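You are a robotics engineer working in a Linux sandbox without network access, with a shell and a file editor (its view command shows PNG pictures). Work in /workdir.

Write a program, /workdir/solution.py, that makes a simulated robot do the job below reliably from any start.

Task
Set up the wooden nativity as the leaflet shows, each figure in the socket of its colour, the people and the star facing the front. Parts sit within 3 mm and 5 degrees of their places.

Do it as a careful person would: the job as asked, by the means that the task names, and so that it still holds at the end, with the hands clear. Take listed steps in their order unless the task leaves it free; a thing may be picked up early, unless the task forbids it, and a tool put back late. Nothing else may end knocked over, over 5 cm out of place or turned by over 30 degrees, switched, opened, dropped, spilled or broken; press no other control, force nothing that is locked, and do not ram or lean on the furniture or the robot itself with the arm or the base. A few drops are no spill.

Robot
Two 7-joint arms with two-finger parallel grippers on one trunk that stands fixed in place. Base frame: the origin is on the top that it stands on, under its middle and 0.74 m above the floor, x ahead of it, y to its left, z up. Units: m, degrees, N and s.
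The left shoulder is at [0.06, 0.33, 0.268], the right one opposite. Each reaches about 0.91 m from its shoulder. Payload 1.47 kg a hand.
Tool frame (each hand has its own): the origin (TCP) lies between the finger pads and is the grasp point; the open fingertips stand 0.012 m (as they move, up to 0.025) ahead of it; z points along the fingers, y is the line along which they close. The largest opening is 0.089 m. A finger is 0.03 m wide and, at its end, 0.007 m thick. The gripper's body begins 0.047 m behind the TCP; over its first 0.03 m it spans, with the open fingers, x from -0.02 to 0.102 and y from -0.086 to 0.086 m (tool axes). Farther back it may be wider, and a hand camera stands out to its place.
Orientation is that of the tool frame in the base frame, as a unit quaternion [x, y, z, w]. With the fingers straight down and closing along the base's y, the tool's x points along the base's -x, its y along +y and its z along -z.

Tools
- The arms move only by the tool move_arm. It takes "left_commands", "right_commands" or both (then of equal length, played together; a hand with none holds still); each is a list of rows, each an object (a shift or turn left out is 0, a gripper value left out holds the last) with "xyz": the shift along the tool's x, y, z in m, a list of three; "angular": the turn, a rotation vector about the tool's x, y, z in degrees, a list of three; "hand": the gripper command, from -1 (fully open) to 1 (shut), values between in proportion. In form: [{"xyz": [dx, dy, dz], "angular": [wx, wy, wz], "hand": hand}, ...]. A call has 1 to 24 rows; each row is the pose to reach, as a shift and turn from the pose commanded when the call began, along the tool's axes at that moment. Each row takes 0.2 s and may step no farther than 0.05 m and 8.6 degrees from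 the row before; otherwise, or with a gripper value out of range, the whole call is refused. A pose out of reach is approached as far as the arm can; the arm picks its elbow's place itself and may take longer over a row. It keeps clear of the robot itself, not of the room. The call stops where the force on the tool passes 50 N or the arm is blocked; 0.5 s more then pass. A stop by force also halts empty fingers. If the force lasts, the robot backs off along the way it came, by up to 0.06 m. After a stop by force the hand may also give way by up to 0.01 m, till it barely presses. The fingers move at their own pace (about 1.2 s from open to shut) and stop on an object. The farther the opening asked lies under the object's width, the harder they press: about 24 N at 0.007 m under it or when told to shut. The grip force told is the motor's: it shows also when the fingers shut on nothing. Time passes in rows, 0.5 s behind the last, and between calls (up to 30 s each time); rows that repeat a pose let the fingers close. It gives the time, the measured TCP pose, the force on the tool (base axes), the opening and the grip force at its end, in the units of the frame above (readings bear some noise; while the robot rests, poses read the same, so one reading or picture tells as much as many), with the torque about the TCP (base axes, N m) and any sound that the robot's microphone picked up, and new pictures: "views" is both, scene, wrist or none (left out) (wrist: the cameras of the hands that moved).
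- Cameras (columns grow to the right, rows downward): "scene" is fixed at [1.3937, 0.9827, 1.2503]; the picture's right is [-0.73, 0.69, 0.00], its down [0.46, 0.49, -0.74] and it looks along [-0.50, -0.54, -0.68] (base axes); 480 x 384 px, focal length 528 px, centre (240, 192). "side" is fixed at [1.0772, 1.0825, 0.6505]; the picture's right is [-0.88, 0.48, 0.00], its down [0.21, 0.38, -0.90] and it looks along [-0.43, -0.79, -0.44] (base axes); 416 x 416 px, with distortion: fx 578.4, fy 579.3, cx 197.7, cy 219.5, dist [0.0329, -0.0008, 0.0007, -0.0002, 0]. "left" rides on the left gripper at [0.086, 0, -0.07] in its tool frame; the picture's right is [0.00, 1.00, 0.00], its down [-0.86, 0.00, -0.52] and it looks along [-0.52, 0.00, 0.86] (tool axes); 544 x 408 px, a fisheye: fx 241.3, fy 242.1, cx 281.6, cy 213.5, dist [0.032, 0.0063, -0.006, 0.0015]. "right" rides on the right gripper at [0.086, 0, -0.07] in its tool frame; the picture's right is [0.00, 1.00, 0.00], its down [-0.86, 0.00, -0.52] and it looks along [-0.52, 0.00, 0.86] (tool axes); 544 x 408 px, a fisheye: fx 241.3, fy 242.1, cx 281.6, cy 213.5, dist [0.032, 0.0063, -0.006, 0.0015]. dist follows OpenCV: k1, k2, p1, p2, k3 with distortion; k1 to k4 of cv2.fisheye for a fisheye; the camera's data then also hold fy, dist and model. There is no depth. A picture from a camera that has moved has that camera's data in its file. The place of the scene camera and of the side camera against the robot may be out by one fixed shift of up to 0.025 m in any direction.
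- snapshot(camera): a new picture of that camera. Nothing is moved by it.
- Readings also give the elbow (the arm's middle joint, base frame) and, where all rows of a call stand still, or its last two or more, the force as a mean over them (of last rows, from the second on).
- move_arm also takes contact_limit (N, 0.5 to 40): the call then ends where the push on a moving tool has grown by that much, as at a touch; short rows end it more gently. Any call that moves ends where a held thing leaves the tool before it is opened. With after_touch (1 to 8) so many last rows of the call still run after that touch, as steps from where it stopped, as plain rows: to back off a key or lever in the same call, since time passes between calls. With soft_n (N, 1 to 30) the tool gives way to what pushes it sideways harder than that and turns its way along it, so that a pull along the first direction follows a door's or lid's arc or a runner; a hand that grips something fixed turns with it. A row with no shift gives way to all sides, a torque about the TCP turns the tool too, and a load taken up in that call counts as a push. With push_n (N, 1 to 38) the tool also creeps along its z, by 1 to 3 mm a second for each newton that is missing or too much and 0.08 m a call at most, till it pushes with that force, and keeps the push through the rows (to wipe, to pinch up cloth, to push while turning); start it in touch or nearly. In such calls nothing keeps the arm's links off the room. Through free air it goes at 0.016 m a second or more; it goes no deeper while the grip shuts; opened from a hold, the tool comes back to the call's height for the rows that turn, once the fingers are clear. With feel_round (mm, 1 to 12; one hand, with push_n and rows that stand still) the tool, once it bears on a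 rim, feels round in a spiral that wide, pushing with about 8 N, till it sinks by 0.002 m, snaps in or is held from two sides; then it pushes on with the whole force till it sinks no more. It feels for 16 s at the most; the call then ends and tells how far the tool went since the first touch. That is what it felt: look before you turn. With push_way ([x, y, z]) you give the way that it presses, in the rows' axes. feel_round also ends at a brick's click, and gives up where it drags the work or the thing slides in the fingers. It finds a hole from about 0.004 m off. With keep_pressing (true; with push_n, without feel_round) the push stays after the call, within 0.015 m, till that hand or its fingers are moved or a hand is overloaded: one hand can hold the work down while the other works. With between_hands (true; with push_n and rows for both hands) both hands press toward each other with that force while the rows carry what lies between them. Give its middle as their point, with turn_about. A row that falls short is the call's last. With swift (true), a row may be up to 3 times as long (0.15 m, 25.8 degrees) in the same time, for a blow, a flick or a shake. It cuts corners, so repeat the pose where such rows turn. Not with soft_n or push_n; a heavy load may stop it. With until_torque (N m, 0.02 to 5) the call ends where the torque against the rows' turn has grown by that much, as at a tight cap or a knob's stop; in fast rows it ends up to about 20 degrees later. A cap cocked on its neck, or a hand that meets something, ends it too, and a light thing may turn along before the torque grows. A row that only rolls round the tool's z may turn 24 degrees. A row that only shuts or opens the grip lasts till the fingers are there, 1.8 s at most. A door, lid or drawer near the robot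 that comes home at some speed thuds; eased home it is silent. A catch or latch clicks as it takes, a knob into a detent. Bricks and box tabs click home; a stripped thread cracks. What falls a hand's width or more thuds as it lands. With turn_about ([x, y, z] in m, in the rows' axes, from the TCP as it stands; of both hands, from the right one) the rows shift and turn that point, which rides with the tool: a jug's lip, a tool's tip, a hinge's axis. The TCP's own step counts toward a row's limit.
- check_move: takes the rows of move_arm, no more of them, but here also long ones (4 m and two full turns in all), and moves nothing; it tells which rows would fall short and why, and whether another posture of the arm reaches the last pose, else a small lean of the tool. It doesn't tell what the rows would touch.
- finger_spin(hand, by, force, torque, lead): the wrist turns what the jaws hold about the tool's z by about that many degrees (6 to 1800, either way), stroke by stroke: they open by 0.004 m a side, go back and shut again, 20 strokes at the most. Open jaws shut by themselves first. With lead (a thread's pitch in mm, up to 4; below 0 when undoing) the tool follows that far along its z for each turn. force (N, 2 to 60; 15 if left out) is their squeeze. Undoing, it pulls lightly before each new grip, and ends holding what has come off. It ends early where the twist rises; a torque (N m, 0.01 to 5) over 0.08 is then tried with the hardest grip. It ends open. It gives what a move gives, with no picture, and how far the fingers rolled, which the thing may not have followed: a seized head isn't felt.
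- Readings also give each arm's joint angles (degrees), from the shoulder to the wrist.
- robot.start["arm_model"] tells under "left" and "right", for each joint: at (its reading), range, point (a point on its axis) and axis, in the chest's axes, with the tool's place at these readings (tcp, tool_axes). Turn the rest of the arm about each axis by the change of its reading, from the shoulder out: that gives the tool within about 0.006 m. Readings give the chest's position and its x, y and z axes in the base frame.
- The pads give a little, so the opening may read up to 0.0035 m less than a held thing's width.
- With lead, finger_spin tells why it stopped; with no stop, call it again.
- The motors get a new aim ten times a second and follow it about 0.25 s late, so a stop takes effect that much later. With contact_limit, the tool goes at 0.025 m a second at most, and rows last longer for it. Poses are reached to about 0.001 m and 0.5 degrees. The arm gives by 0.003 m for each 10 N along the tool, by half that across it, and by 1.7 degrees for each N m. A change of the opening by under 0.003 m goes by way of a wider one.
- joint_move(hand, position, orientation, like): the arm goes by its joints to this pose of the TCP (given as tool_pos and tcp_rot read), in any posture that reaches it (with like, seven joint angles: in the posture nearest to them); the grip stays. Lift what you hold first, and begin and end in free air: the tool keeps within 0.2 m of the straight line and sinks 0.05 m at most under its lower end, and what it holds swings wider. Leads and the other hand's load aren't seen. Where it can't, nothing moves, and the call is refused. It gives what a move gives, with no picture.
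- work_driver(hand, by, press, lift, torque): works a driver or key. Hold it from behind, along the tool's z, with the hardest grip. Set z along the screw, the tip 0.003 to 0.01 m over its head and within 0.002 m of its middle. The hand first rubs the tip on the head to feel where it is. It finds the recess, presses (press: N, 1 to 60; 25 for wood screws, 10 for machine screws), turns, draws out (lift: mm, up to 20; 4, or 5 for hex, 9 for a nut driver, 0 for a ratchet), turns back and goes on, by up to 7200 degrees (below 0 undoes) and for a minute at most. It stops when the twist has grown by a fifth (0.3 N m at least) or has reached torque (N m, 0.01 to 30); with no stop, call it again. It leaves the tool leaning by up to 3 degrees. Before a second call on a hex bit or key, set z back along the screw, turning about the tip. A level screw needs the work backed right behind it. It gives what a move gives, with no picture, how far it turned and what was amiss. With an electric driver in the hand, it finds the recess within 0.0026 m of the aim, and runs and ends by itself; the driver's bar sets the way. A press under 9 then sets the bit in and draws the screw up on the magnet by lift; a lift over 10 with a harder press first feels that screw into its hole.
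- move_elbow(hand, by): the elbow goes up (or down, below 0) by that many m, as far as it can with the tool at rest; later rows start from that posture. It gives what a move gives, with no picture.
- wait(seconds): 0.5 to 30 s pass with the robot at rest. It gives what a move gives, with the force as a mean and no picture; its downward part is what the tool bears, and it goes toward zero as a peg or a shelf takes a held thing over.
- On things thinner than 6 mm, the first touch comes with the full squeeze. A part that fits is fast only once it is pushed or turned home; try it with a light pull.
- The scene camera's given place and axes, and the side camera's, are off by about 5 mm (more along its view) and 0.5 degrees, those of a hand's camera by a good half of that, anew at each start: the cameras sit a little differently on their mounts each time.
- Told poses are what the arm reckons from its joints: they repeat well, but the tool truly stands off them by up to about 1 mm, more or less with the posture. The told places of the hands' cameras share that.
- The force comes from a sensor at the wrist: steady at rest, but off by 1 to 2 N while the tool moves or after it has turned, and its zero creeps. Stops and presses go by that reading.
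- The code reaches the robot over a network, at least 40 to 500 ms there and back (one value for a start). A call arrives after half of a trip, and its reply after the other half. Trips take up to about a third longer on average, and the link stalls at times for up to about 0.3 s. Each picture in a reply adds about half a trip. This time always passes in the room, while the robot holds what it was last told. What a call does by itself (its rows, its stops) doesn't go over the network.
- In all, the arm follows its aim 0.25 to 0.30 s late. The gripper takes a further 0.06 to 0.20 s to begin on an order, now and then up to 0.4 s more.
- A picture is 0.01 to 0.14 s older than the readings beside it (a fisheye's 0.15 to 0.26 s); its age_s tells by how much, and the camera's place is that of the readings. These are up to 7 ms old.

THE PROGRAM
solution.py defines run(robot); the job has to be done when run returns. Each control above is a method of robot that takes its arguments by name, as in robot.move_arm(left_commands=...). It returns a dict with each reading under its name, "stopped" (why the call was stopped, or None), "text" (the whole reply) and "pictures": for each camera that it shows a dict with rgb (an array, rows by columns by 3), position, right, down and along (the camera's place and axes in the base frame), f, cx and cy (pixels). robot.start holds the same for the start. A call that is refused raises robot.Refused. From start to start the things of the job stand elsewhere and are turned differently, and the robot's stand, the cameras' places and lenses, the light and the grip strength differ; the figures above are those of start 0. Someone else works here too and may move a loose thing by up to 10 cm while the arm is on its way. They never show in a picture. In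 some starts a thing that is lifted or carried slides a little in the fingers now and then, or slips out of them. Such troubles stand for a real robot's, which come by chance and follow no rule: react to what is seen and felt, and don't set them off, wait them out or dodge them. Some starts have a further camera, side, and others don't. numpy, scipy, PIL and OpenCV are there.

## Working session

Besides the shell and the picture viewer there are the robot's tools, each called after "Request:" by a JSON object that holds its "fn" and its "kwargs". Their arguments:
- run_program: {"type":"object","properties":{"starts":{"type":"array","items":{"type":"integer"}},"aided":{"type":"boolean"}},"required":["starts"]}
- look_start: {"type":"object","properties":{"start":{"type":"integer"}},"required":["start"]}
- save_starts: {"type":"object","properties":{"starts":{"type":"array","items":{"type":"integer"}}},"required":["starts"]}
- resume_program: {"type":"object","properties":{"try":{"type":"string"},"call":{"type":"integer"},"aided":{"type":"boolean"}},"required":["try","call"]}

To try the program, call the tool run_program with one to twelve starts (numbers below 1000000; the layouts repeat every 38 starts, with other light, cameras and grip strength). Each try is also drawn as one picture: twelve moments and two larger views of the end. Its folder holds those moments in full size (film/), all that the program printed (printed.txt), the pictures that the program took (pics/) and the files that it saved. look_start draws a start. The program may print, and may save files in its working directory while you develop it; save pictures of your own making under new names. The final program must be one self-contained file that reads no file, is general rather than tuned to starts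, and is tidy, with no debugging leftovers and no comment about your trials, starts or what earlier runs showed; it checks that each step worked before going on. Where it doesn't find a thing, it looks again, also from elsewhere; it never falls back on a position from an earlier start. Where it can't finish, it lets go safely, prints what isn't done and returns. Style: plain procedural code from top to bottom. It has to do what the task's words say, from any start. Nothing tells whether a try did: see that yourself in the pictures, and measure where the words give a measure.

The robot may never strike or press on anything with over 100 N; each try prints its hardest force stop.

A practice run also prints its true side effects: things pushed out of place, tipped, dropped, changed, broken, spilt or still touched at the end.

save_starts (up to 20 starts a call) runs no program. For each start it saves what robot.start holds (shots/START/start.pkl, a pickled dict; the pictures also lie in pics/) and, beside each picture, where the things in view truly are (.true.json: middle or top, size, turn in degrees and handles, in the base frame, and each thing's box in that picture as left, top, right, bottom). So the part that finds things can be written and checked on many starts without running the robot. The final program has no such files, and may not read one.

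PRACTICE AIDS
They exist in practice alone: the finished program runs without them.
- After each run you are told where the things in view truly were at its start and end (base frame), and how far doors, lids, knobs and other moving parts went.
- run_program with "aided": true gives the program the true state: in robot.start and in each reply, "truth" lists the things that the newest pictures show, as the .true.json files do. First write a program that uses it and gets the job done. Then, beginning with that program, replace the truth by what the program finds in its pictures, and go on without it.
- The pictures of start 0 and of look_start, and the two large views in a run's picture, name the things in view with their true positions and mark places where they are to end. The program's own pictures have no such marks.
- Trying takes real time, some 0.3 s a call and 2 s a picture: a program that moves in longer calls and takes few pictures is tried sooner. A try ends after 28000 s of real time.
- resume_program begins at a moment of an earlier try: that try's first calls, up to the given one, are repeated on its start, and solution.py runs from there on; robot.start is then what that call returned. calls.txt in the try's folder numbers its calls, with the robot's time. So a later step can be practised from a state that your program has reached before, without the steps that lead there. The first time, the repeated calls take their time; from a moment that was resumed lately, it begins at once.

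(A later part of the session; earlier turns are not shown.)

```bash
cd /workdir && ls && wc -l src/*.py && cat mk.sh && cat src/10_head.py src/20_shapes.py src/25_hand.py
```

```text
__pycache__
cam.py
dev
lg.sh
mk.sh
pics
rs.py
runs
shots
sm.py
solution.py
src
start0
tr.py
  145 src/10_head.py
  315 src/20_shapes.py
   27 src/25_hand.py
  240 src/30_vision.py
  237 src/40_find.py
  269 src/50_arm.py
  213 src/60_look.py
  171 src/70_plan.py
  224 src/80_work.py
 1841 total
#!/bin/bash
# mk.sh [final|survey]
cd /workdir
if [ "$1" = final ]; then cat src/*.py | grep -v '#D$' | cat -s | python3 -c "
import sys,re
s=sys.stdin.read()
s=re.sub(r'\n\n(?=def |@functools|# -----)','\n\n\n',s)
s=re.sub(r'(# -----[^\n]*)\n\n\n',r'\1\n\n',s)
sys.stdout.write(s)" > solution.py
elif [ "$1" = survey ]; then cat src/*.py | sed 's/^SURVEY_ONLY = False/SURVEY_ONLY = True/' > solution.py
else cat src/*.py > solution.py; fi
python3 -m py_compile solution.py && wc -l solution.py
"""Set up the wooden nativity, step by step as its leaflet shows.

Every part is found by fitting its shape to the hand cameras' pictures.  A grip is chosen that is
clear of all else both where the part is and where it goes, the part is measured again in the
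fingers, eased into its place, and checked there.

Lengths are in mm and angles in degrees; poses are 4 x 4 matrices in the base frame.  A part's own
frame has its origin under the middle of its foot, z up, and its front towards -y.
"""
import functools
import itertools
from types import SimpleNamespace as Record

import cv2
import numpy as np
from scipy.ndimage import gaussian_filter
from scipy.optimize import least_squares
from scipy.spatial import cKDTree
from scipy.spatial.transform import Rotation

HANDS = ("left", "right")
SIDE = {"left": 1, "right": -1}
OTHER = {"left": "right", "right": "left"}
UP = np.array([0.0, 0.0, 1.0])
CORNERS = np.array(list(itertools.product((-1, 1), repeat=3)))
UPRIGHT = np.array([0.0, -15.0, 0.0, 110.0, 0.0, 85.0, 0.0])
STRETCHED = 38
PEOPLE = ("mother", "father", "angel", "red king", "green king", "purple king")
MARKED = ("mother", "father", "red king", "green king", "purple king", "roof", "gable")
TABLE = (150, 790, -680, 680)
SLABS = {"plinth": [(-160, 160, -95, 95, 20)], "roof": [(-98, 98, -47, 47, 6)],
         "rack": [(-130, 130, -55, 205, 8), (-127, 127, 121, 199, 20), (-50, 50, -30, 30, 28)]}

# The leaflet's steps: name, kind, place on the plinth, how deep it goes in or on, what it rests on.
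POSTS = ("left post", "right post")
STEPS = [
    ("manger", "manger", (0, 32, 8), 12, ()),
    ("baby", "baby", (0, 32, 32), 5, ()),
    ("mother", "mother", (-41, 40, 8), 12, ()),
    ("father", "father", (41, 40, 8), 12, ()),
    ("ox", "ox", (-121, 22, 8), 12, ()),
    ("donkey", "donkey", (121, 22, 8), 12, ()),
    ("wall", "wall", (0, 78, 8), 12, ()),
    ("left fence", "fence", (-121, 78, 8), 12, ()),
    ("right fence", "fence", (121, 78, 8), 12, ()),
    ("left post", "post", (-72, 8, 8), 12, ()),
    ("right post", "post", (72, 8, 8), 12, ()),
    ("roof", "roof", (0, 41, 106), 18, POSTS),
    ("gable", "gable", (0, 8, 112), 12, POSTS),
    ("star", "star", (0, 8, 154), 11, ("gable",)),
    ("llama", "llama", (-118, -56, 8), 12, ()),
    ("angel", "angel", (-48, -56, 8), 12, ()),
    ("red king", "red king", (40, -56, 8), 12, ()),
    ("green king", "green king", (85, -56, 8), 12, ()),
    ("purple king", "purple king", (130, -56, 8), 12, ())]
FIND_ORDER = ("roof", "wall", "post", "fence", "gable", "mother", "purple king", "green king",
              "red king", "father", "ox", "donkey", "angel", "llama", "manger", "baby", "star")
SURVEY_ONLY = False  #D
RESUME = None  #D
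ONLY = None  #D
MAX_TROUBLES = 3  #D
LOOKS_THE_SAME_AFTER = {"manger": 180, "fence": 180, "star": 180, "post": 30}
FREE_SPOTS = [(-4, -50, 20), (85, -22, 20), (-85, -24, 20), (0, -22, 20)]
PLINTH_EDGE_SPOTS = [(-130, -70, 20), (0, -70, 20), (130, -70, 20)]
RACK_SPOTS = [(0, 0, 28), (-102, 160, 20), (-85, 175, 20), (0, 177, 20)]


def note(job, *words):  #D
    import pickle  #D
    with open("log.txt", "a") as log, np.printoptions(precision=2, suppress=True, linewidth=200):  #D
        print(f"{job.time:6.1f}", *[round(w, 2) if isinstance(w, float) else w for w in words], file=log)  #D
    with open("states.pkl", "ab") as f:  #D
        pickle.dump(dict(time=job.time, tag=" ".join(map(str, words[:3])).strip(), poses={n: t.pose for n, t in job.things.items()}, vacated=job.vacated,  #D
                         arms={h: dict(tool=a.tool, joints=a.joints, mount=a.mount, opening=a.opening, parked=a.parked, grip=a.grip and vars(a.grip), load=a.load and a.load.name) for h, a in job.arms.items()}), f)  #D


def states_of(run):  #D
    import pickle  #D
    f, out = open(f"/workdir/runs/{run}/states.pkl", "rb"), []  #D
    while f.peek(1): out.append(pickle.load(f))  #D
    return out  #D


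def restore(job, state):  #D
    for n, pose in state["poses"].items(): (job.things.get(n) or add_thing(job, n, n, 0)).pose = pose  #D
    job.vacated, job.time = state["vacated"], state["time"]  #D
    for h, a in state["arms"].items():  #D
        vars(job.arms[h]).update({**a, "grip": a["grip"] and Record(**a["grip"]), "load": a["load"] and job.things[a["load"]]})  #D


# ---------------------------------------------------------------- poses

def shift(x=0.0, y=0.0, z=0.0):
    pose = np.eye(4)
    pose[:3, 3] = x, y, z
    return pose


def turn(x=0.0, y=0.0, z=0.0):
    """The turn with this rotation vector."""
    pose = np.eye(4)
    pose[:3, :3] = cv2.Rodrigues(np.radians([float(x), float(y), float(z)]))[0]
    return pose


def inverse(pose):
    return np.linalg.inv(pose)


def moved(pose, points):
    return np.asarray(points, float) @ pose[:3, :3].T + pose[:3, 3]


def unit(vectors):
    return vectors / (np.linalg.norm(vectors, axis=-1, keepdims=True) + 1e-12)


def heading(vector):
    return np.degrees(np.arctan2(vector[1], vector[0]))


def bearing(angle):
    return turn(z=angle)[:3, 0]


def tilt(pose):
    return np.degrees(np.arccos(np.clip(pose[2, 2], -1, 1)))


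def turn_between(first, second):
    """The rotation vector, in base axes, that turns the first pose into the second."""
    return Rotation.from_matrix(second[:3, :3] @ first[:3, :3].T).as_rotvec(degrees=True)


def gap(first, second, point=(0, 0, 0)):
    """How far apart two poses of one thing are: at one of its points, and in angle."""
    return (np.linalg.norm(moved(first, point) - moved(second, point)),
            np.linalg.norm(turn_between(first, second)))


def tool_pose(position, yaw, lean=0.0):
    """Fingers down and the camera on the side of yaw; a lean swings the fingers to that side."""
    return shift(*position) @ turn(z=yaw) @ turn(x=180) @ turn(y=lean)


# ---------------------------------------------------------------- shapes

# How each paint looks in the shade, in the light, and where it glints.
PAINT = {
    "blue": [(12, 20, 32), (22, 62, 118), (70, 100, 145)],
    "green": [(10, 14, 0), (30, 80, 25), (80, 105, 60)],
    "purple": [(28, 12, 20), (80, 42, 100), (115, 80, 125)],
    "red": [(45, 4, 0), (150, 18, 3), (185, 95, 82)],
    "brown": [(16, 5, 0), (90, 50, 6), (150, 112, 82)],
    "white": [(80, 62, 40), (188, 187, 182), (215, 205, 188)],
    "cream": [(85, 65, 34), (160, 146, 118), (192, 183, 162)],
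    "grey": [(32, 27, 18), (100, 97, 88), (145, 142, 138)],
    "orange": [(55, 20, 0), (175, 85, 15), (200, 135, 92)],
    "pink": [(100, 58, 45), (170, 120, 112), (200, 163, 158)],
    "gold": [(68, 40, 0), (175, 130, 12), (205, 175, 110)],
    "skin": [(66, 34, 6), (155, 105, 50), (185, 140, 100)],
    "black": [(8, 4, 2), (25, 20, 15), (60, 50, 40)],
    "straw": [(100, 70, 4), (190, 152, 72), (215, 185, 135)],
    "hay": [(90, 66, 20), (180, 155, 85), (195, 175, 125)],
    "night": [(6, 8, 14), (20, 30, 50), (45, 48, 62)],
    "hill": [(19, 10, 8), (55, 35, 35), (70, 52, 52)],
    "peg": [(80, 50, 18), (160, 130, 85), (200, 180, 145)],
    "sand": [(85, 67, 32), (168, 148, 104), (196, 182, 148)],
    "hole": [(8, 3, 0), (60, 30, 20), (100, 85, 60)],
    "paper": [(70, 60, 46), (165, 159, 149), (204, 198, 189)],
    "wood": [(85, 58, 24), (168, 131, 88), (216, 187, 153)],
    "tray": [(80, 57, 28), (168, 143, 104), (210, 196, 172)],
    "tiles": [(85, 70, 55), (155, 141, 124), (200, 189, 176)]}
GROUNDS = ("wood", "tray", "tiles", "paper", "sand", "straw")
LIT = (np.array(list(PAINT.values()))[:, 1] / 255) ** 2.2 + 0.005
PAINTS = list(PAINT)
SPACING = 1.0
LIFT = 0.05
LEAFLET_LEAN = 30


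def ring(x, y, radius, count=20):
    angles = np.arange(count) * 2 * np.pi / count
    return np.c_[x + radius * np.cos(angles), y + radius * np.sin(angles)]


def oblong(x0, x1, y0, y1):
    return np.array([(x0, y0), (x1, y0), (x1, y1), (x0, y1)], float)


def cut_into_triangles(outline):
    """Corner numbers of the triangles that fill an anticlockwise outline."""
    def area(a, b, c):
        (x0, y0), (x1, y1), (x2, y2) = outline[a], outline[b], outline[c]
        return (x1 - x0) * (y2 - y0) - (y1 - y0) * (x2 - x0)

    left, triangles = list(range(len(outline))), []
    while len(left) > 2:
        ears = ((left[i - 2], left[i - 1], left[i]) for i in range(len(left)))
        a, b, c = next((a, b, c) for a, b, c in ears if area(a, b, c) > 0 and not any(
            min(area(a, b, p), area(b, c, p), area(c, a, p)) > 0 for p in left))
        triangles.append((a, b, c))
        left.remove(b)
    return triangles


def lathe(profile, paint, at=(0, 0, 0), sides=24):
    """A turned solid: (radius, height) from the bottom up, with one paint or one for each step."""
    paints = [paint] * len(profile) if isinstance(paint, str) else paint
    rings = [np.c_[ring(0, 0, radius, sides), np.full(sides, z)] + at for radius, z in profile]
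    faces = []
    for low, high, colour in zip(rings, rings[1:], paints):
        for i in range(sides):
            faces += [((low[i - 1], low[i], high[i]), colour, None),
                      ((low[i - 1], high[i], high[i - 1]), colour, None)]
    return faces


def ball(radius, at, paint):
    angles = np.linspace(0, np.pi, 10)
    return lathe(np.c_[np.sin(angles), -np.cos(angles)].round(6) * radius, paint, at, 18)


def board(outline, y0, y1, paint):
    """A solid sawn from a board: its anticlockwise outline in (x, z), between two values of y."""
    front, back = ([(x, y, z) for x, z in outline] for y in (y0, y1))
    corners = []
    for a, b, c in cut_into_triangles(outline):
        corners += [(front[a], front[b], front[c]), (back[c], back[b], back[a])]
    for i in range(len(outline)):
        corners += [(front[i], front[i - 1], back[i - 1]), (front[i], back[i - 1], back[i])]
    return [(triangle, paint, None) for triangle in corners]


def block(x0, x1, y0, y1, z0, z1, paint):
    return board(oblong(x0, x1, z0, z1), y0, y1, paint)


def patch(outline, place, paint, ground):
    """A painted patch; place maps a corner of its outline onto the surface."""
    corners = [place(*corner) for corner in outline]
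    return [([corners[i] for i in triangle], paint, ground)
            for triangle in cut_into_triangles(outline)]


def on_front(outline, y, paint, ground):
    return patch(outline, lambda x, z: (x, y - LIFT, z), paint, ground)


def on_top(outline, z, paint, ground):
    return patch(outline, lambda x, y: (x, y, z + LIFT), paint, ground)


def on_round(outline, radius, paint, ground):
    return patch(outline, lambda x, z: (x, -np.sqrt(radius ** 2 - x ** 2), z), paint, ground)


def mirrored(solid, factors):
    return [(np.array(corners)[::-1] * factors, paint, ground) for corners, paint, ground in solid]


def make_shape(solids):
    """Join solids and patches into one shape, with points along its edges and over its skin."""
    corners, paints, flat, sides = [], [], [], {}
    for number, solid in enumerate(solids):
        for triangle, paint, ground in solid:
            keys = [tuple(corner) for corner in np.round(triangle, 3).tolist()]
            if len(set(keys)) == 3:
                for i in range(3):
                    key = (number, ground) + tuple(sorted((keys[i - 1], keys[i])))
                    sides.setdefault(key, []).append(len(corners))
                corners.append(triangle)
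                paints.append(PAINTS.index(paint))
                flat.append(ground is not None)
    corners, paints, flat = np.array(corners, float), np.array(paints), np.array(flat)
    spans = np.cross(corners[:, 1] - corners[:, 0], corners[:, 2] - corners[:, 0])
    normals, areas = unit(spans), np.linalg.norm(spans, axis=1) / 2

    ends = np.array([key[2:] for key in sides])
    faces = np.array([(pair[0], pair[-1]) for pair in sides.values()])
    beside = paints[faces]
    beside[:, 1] = [PAINTS.index(key[1]) if len(pair) == 1 and key[1] else paints[pair[-1]]
                    for key, pair in sides.items()]
    bend = (normals[faces[:, 0]] * normals[faces[:, 1]]).sum(1)
    real = (beside[:, 0] != beside[:, 1]) | ((bend < 0.9999) & ~flat[faces[:, 0]])
    lengths = np.linalg.norm(ends[:, 1] - ends[:, 0], axis=1)
    counts = np.ceil(lengths / SPACING).astype(int) * real
    edge = np.repeat(np.arange(len(ends)), counts)
    along = np.concatenate([(np.arange(n) + 0.5) / n for n in counts if n])[:, None]
    edges = Record(points=ends[edge, 0] * (1 - along) + ends[edge, 1] * along,
                   ways=unit(ends[edge, 1] - ends[edge, 0]), faces=faces[edge],
                   paints=beside[edge], sharp=bend[edge] < 0.6, flat=flat[faces[edge, 0]],
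                   lengths=lengths[edge] / counts[edge])

    random = np.random.default_rng(0)
    weights = areas * ~flat
    face = random.choice(len(areas), int(np.clip(weights.sum() / 12, 400, 1500)),
                         p=weights / weights.sum())
    points = np.einsum("ij,ijk->ik", random.dirichlet([1, 1, 1], len(face)), corners[face])
    skin = Record(points=points, normals=normals[face], paints=paints[face], area=weights.sum())
    for i in np.flatnonzero(flat):
        a, b, c = corners[i]
        u, v, height = np.linalg.solve(np.c_[b - a, c - a, normals[i]], (points - a).T)
        skin.paints[(u > 0) & (v > 0) & (u + v < 1) & (abs(height) < 1)] = paints[i]

    cloud = np.r_[corners.reshape(-1, 3), edges.points, points]
    low, high = cloud.min(0), cloud.max(0)
    middle, radius = (low + high) / 2, np.linalg.norm(high - low) / 2
    cloud = cloud[np.argsort(-np.linalg.norm((cloud - middle) / (high - low), axis=1))]
    cells = np.round((cloud - middle) / max(6, radius / 14))
    return Record(corners=corners, normals=normals, solid=corners[~flat], edges=edges, skin=skin,
                  cloud=cloud[np.unique(cells, axis=0, return_index=True)[1]],
                  low=low, high=high, middle=middle, radius=radius)


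def person(robe, trim, extras):
    body = lathe([(0, 0), (11.4, 0), (12.1, 0.8), (12.1, 14.6), (12.1, 16.2), (12.1, 19.3),
                  (12.1, 21), (12.1, 34.2), (10, 42), (6, 46.3), (0, 46.3)],
                 [robe] * 3 + [trim, "black", trim] + [robe] * 4)
    eyes = [on_round(ring(x, 55.3, 1.1, 6), 9.2, "black", "skin") for x in (-3.3, 3.3)]
    bib = [(0, 23), (2.1, 23.9), (3, 26), (2.3, 28.4), (4.5, 33.7), (0, 33.71)]
    bib += [(-x, z) for x, z in bib[-2:0:-1]]
    return make_shape([body, ball(9, (0, 0, 54), "skin"), on_round(bib, 12.3, "skin", robe)]
                      + eyes + extras)


def king(robe, trim):
    crown = [(0, 58.5), (7.5, 58.5), (9.8, 68), (0, 68)]
    return person(robe, trim, [lathe(crown, "gold", sides=8)])


def angel():
    wing = board([(3, 26), (17, 31), (19, 51), (3, 42.5)], 11, 13.5, "gold")
    halo = lathe([(0, 62.5), (8.3, 62.5), (8.3, 64.8), (0, 64.8)], "gold")
    return person("white", "gold", [wing, mirrored(wing, (-1, 1, 1)), halo])


def animal(back, eye, paint, facing):
    legs = [(-18, 12), (-11, 12), (-10, 23), (5, 23), (6, 12), (13, 12)]
    marks = [on_front(oblong(-11.6, 3.4, 25.4, 36.9), -7, "red", paint),
             on_front(oblong(-11.6, 3.4, 31.6, 33.7), -7 - LIFT, "gold", "red"),
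             on_front(ring(*eye, 1, 6), -7, "black", paint)]
    solids = [block(-21, 21, -9, 9, 0, 12, "green"), board(legs + back, -7, 7, paint)]
    solids += marks + [mirrored(mark, (1, -1, 1)) for mark in marks]
    return make_shape(solids if facing > 0 else [mirrored(s, (-1, 1, 1)) for s in solids])


def manger():
    rims = [block(x, x + 2.8, -19, 19, 24, 29, "brown") for x in (-12, 9.2)]
    rims += [block(-9.2, 9.2, y, y + 2.8, 24, 29, "brown") for y in (-19, 16.2)]
    return make_shape(rims + [block(-12, 12, -19, 19, 0, 24, "brown"),
                              on_top(oblong(-9.2, 9.2, -16.2, 16.2), 24, "hay", "brown")])


def baby():
    quarter = np.linspace(0, np.pi / 2, 4)
    profile = [(max(4 * np.sin(a), 0.1), 4 - 4 * np.cos(a)) for a in quarter]
    profile = [(0, 0)] + profile + [(radius, 14.3 - z) for radius, z in profile[::-1]] + [(0, 14.3)]
    bundle = []
    for corners, paint, _ in lathe(profile, "pink", sides=16):
        corners = moved(turn(z=11.25), corners)
        bundle.append((corners + np.sign(corners.round(6)) * (4, 11.6, 0), paint, None))
    marks = [on_top(oblong(-5, 5, y - 0.75, y + 0.75), 14.3, "red", "pink") for y in (-3, -8)]
    marks.append(on_top(ring(0, 8, 5.5), 14.3, "skin", "pink"))
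    return make_shape([bundle, ball(5.1, (0, 8, 13.2), "skin")] + marks)


def fence():
    solids = [block(-28, 28, -4, 4, 0, 17.7, "brown")]
    solids += [block(x, x + 8, -4, 4, 17.7, 55.5, "brown") for x in (-28, -4, 20)]
    solids += [block(x, x + 16, -4, 4, z, z + 8, "brown") for x in (-20, 4) for z in (27, 44)]
    return make_shape(solids)


def wall():
    hills = [(-79, 30), (79, 30), (79, 44), (66, 56), (48, 42), (13, 73), (-19, 40), (-47, 64)]
    return make_shape([
        block(-80, 80, -4, 4, 0, 98, "white"),
        on_front(oblong(-79, 79, 13, 97), -4, "night", "white"),
        on_front(hills, -4 - LIFT, "hill", "night"),
        on_front(oblong(-79, 79, 13, 30), -4 - LIFT, "green", "green"),
        on_front([(-55, 55.5), (-37, 55.5), (-47, 64.5)], -4 - 2 * LIFT, "white", "night"),
        on_front([(4, 63), (13, 65), (25, 62), (13, 73.5)], -4 - 2 * LIFT, "white", "night")])


def post():
    return make_shape([lathe(
        [(0, 0), (7.3, 0), (8, 0.8), (8, 22), (6.5, 26), (8, 32), (8, 79), (6.5, 85), (8, 89),
         (8, 98), (3, 98), (3, 114.5), (2, 116), (0, 116)], ["red"] * 10 + ["peg"] * 3)])


def roof():
    holes = [on_top(ring(x, -33, 3.6), 6, "hole", "straw") for x in (-72, 72)]
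    under = [patch(ring(x, -33, 3.6), lambda u, v: (u, -66 - v, -LIFT), "hole", "straw")
             for x in (-72, 72)]
    return make_shape([block(-98, 98, -47, 47, 0, 6, "straw")] + holes + under)


def gable():
    solids = [block(-84, 84, -9, 9, 0, 8, "red"),
              board([(-62, 8), (62, 8), (62, 12), (9, 42), (-9, 42), (-62, 12)], -7, 7, "white"),
              lathe([(0, 42), (2.8, 42), (2.8, 51.5), (1.8, 53), (0, 53)], "peg")]
    solids += [on_top(ring(x, 0, 4), 8, "hole", "red") for x in (-72, 72)]
    for x, paint in ((-31, "red"), (0, "blue"), (31, "red")):
        solids.append(on_front(ring(x, 16, 5.8, 12), -7, paint, "white"))
        solids += [on_front(ring(x + leaf, 16, 3, 4), -7, "green", "white") for leaf in (-9, 9)]
    return make_shape(solids)


def star():
    points = ring(0, 0, 1, 10)[:, ::-1] * (-1, 1) * np.tile([15.5, 6.7], 5)[:, None] + (0, 28.5)
    cap = lathe([(0, 0), (8.3, 0), (8.3, 13), (3, 16), (3, 21), (0, 21)], "gold")
    return make_shape([cap, board(points, -2.5, 2.5, "gold")])


def plinth():
    slots = [(0, 78, 80.5, 4.5), (-121, 78, 28.5, 4.5), (121, 78, 28.5, 4.5), (0, 32, 12.5, 19.5),
             (-121, 22, 21.5, 9.5), (121, 22, 21.5, 9.5), (-118, -56, 21.5, 9.5)]
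    holes = [oblong(x - a, x + a, y - b, y + b) for x, y, a, b in slots]
    holes += [ring(x, 40, 12.55, 28) for x in (-41, 41)] + [ring(x, 8, 8.5) for x in (-72, 72)]
    holes += [ring(x, -56, 12.55, 28) for x in (-48, 40, 85, 130)]
    shape = make_shape([block(-160, 160, -95, 95, 0, 20, "sand")]
                       + [on_top(hole, 20, "hole", "sand") for hole in holes])
    shape.edges.lengths *= shape.edges.flat  # The outer edges are rounded: only the sockets are fitted.
    return shape


def rack():
    """The tray of the stable's parts, with its rack and with the block under the roof."""
    return make_shape([block(x0, x1, y0, y1, 0, top, "tray") for x0, x1, y0, y1, top in SLABS["rack"]])


def leaflet():
    sheet = block(-210, 210, 0, 2, 7, 313, "paper")
    return make_shape([[(moved(turn(x=-LEAFLET_LEAN), corners), *paints) for corners, *paints in sheet]])


def all_shapes():
    hat = [(0, 60), (12, 60), (12, 62), (7, 62), (6.3, 67), (0, 67)]
    cap = [(0, 57), (9.2, 57), (7.9, 63), (2, 70), (0, 70)]
    return {
        "plinth": plinth(), "leaflet": leaflet(), "rack": rack(),
        "manger": manger(), "baby": baby(),
        "mother": person("blue", "white", [lathe(hat, "white")]),
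        "father": person("brown", "gold", [lathe(cap, "red")]), "angel": angel(),
        "red king": king("red", "gold"), "green king": king("green", "white"),
        "purple king": king("purple", "gold"),
        "ox": animal([(14.6, 26), (22.5, 27), (25.3, 32), (23.7, 36), (20.3, 42), (23.2, 49),
                      (17.5, 44), (14.6, 44.7), (10.6, 48), (10.6, 42), (2.7, 43.2), (-17, 39.4),
                      (-20.5, 33.4)], (19, 35.8), "orange", 1),
        "donkey": animal([(14, 33), (17, 37.2), (23.6, 34), (26.2, 38.4), (18.6, 48.2), (18.7, 56),
                          (15, 49), (13.5, 49.5), (11, 55), (10.4, 45), (4.5, 37.7), (-16, 37.5),
                          (-19.5, 32.2)], (19.2, 42.7), "grey", -1),
        "llama": animal([(15, 31.3), (16.2, 54), (23.3, 55.3), (24, 59.2), (16.5, 63.8),
                         (15.2, 70.5), (13, 63.2), (9.7, 61.3), (7.7, 38.4), (-15, 37.3),
                         (-20, 40.4), (-19, 26.3)], (17.2, 59.3), "cream", 1),
        "fence": fence(), "wall": wall(), "post": post(), "roof": roof(), "gable": gable(),
        "star": star()}


# ---------------------------------------------------------------- the hand

WIDEST = 88.8
OFF_CENTRE = 0.4  # Squeezing fingers hold a thing this far along the tool's y.
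CAMERA = shift(86, 0, -70) @ turn(y=-31.15) @ turn(z=90)


def fingertip(opening):
    """How far the fingertips stand ahead of the TCP: the fingers swing on 55 mm links."""
    return np.sqrt(55 ** 2 - (opening / 2 - 8.9) ** 2) - 30


def hand_boxes(opening):
    """Middles and half sizes of boxes that hold the fingers, body and camera, in tool axes."""
    pad, tip = opening / 2, fingertip(opening)
    knuckle, bend = 53 + 0.39 * opening, -32 - 0.37 * opening
    finger = [(-15, 15, pad, pad + 7, tip - 13, tip), (-15, 15, pad, pad + 14, tip - 42, tip - 13),
              (-14, 14, pad + 1, pad + 26, tip - 56, tip - 42),
              (-8, 8, pad + 10, (pad + 26 + knuckle) / 2, bend - 10, tip - 50),
              (-8, 8, 40, knuckle, bend - 20, bend + 7)]
    boxes = finger + [(x0, x1, -y1, -y0, z0, z1) for x0, x1, y0, y1, z0, z1 in finger]
    boxes += [(-27, 27, -52, 52, -80, -45), (-37, 37, -51, 51, -150, -80),
              (-59, -30, -18, 18, -117, -77), (68, 108, -17, 17, -100, -61), (35, 85, -8, 8, -126, -86)]
    boxes = np.array(boxes, float).reshape(-1, 3, 2)
    return boxes.mean(2), (boxes[..., 1] - boxes[..., 0]) / 2
```

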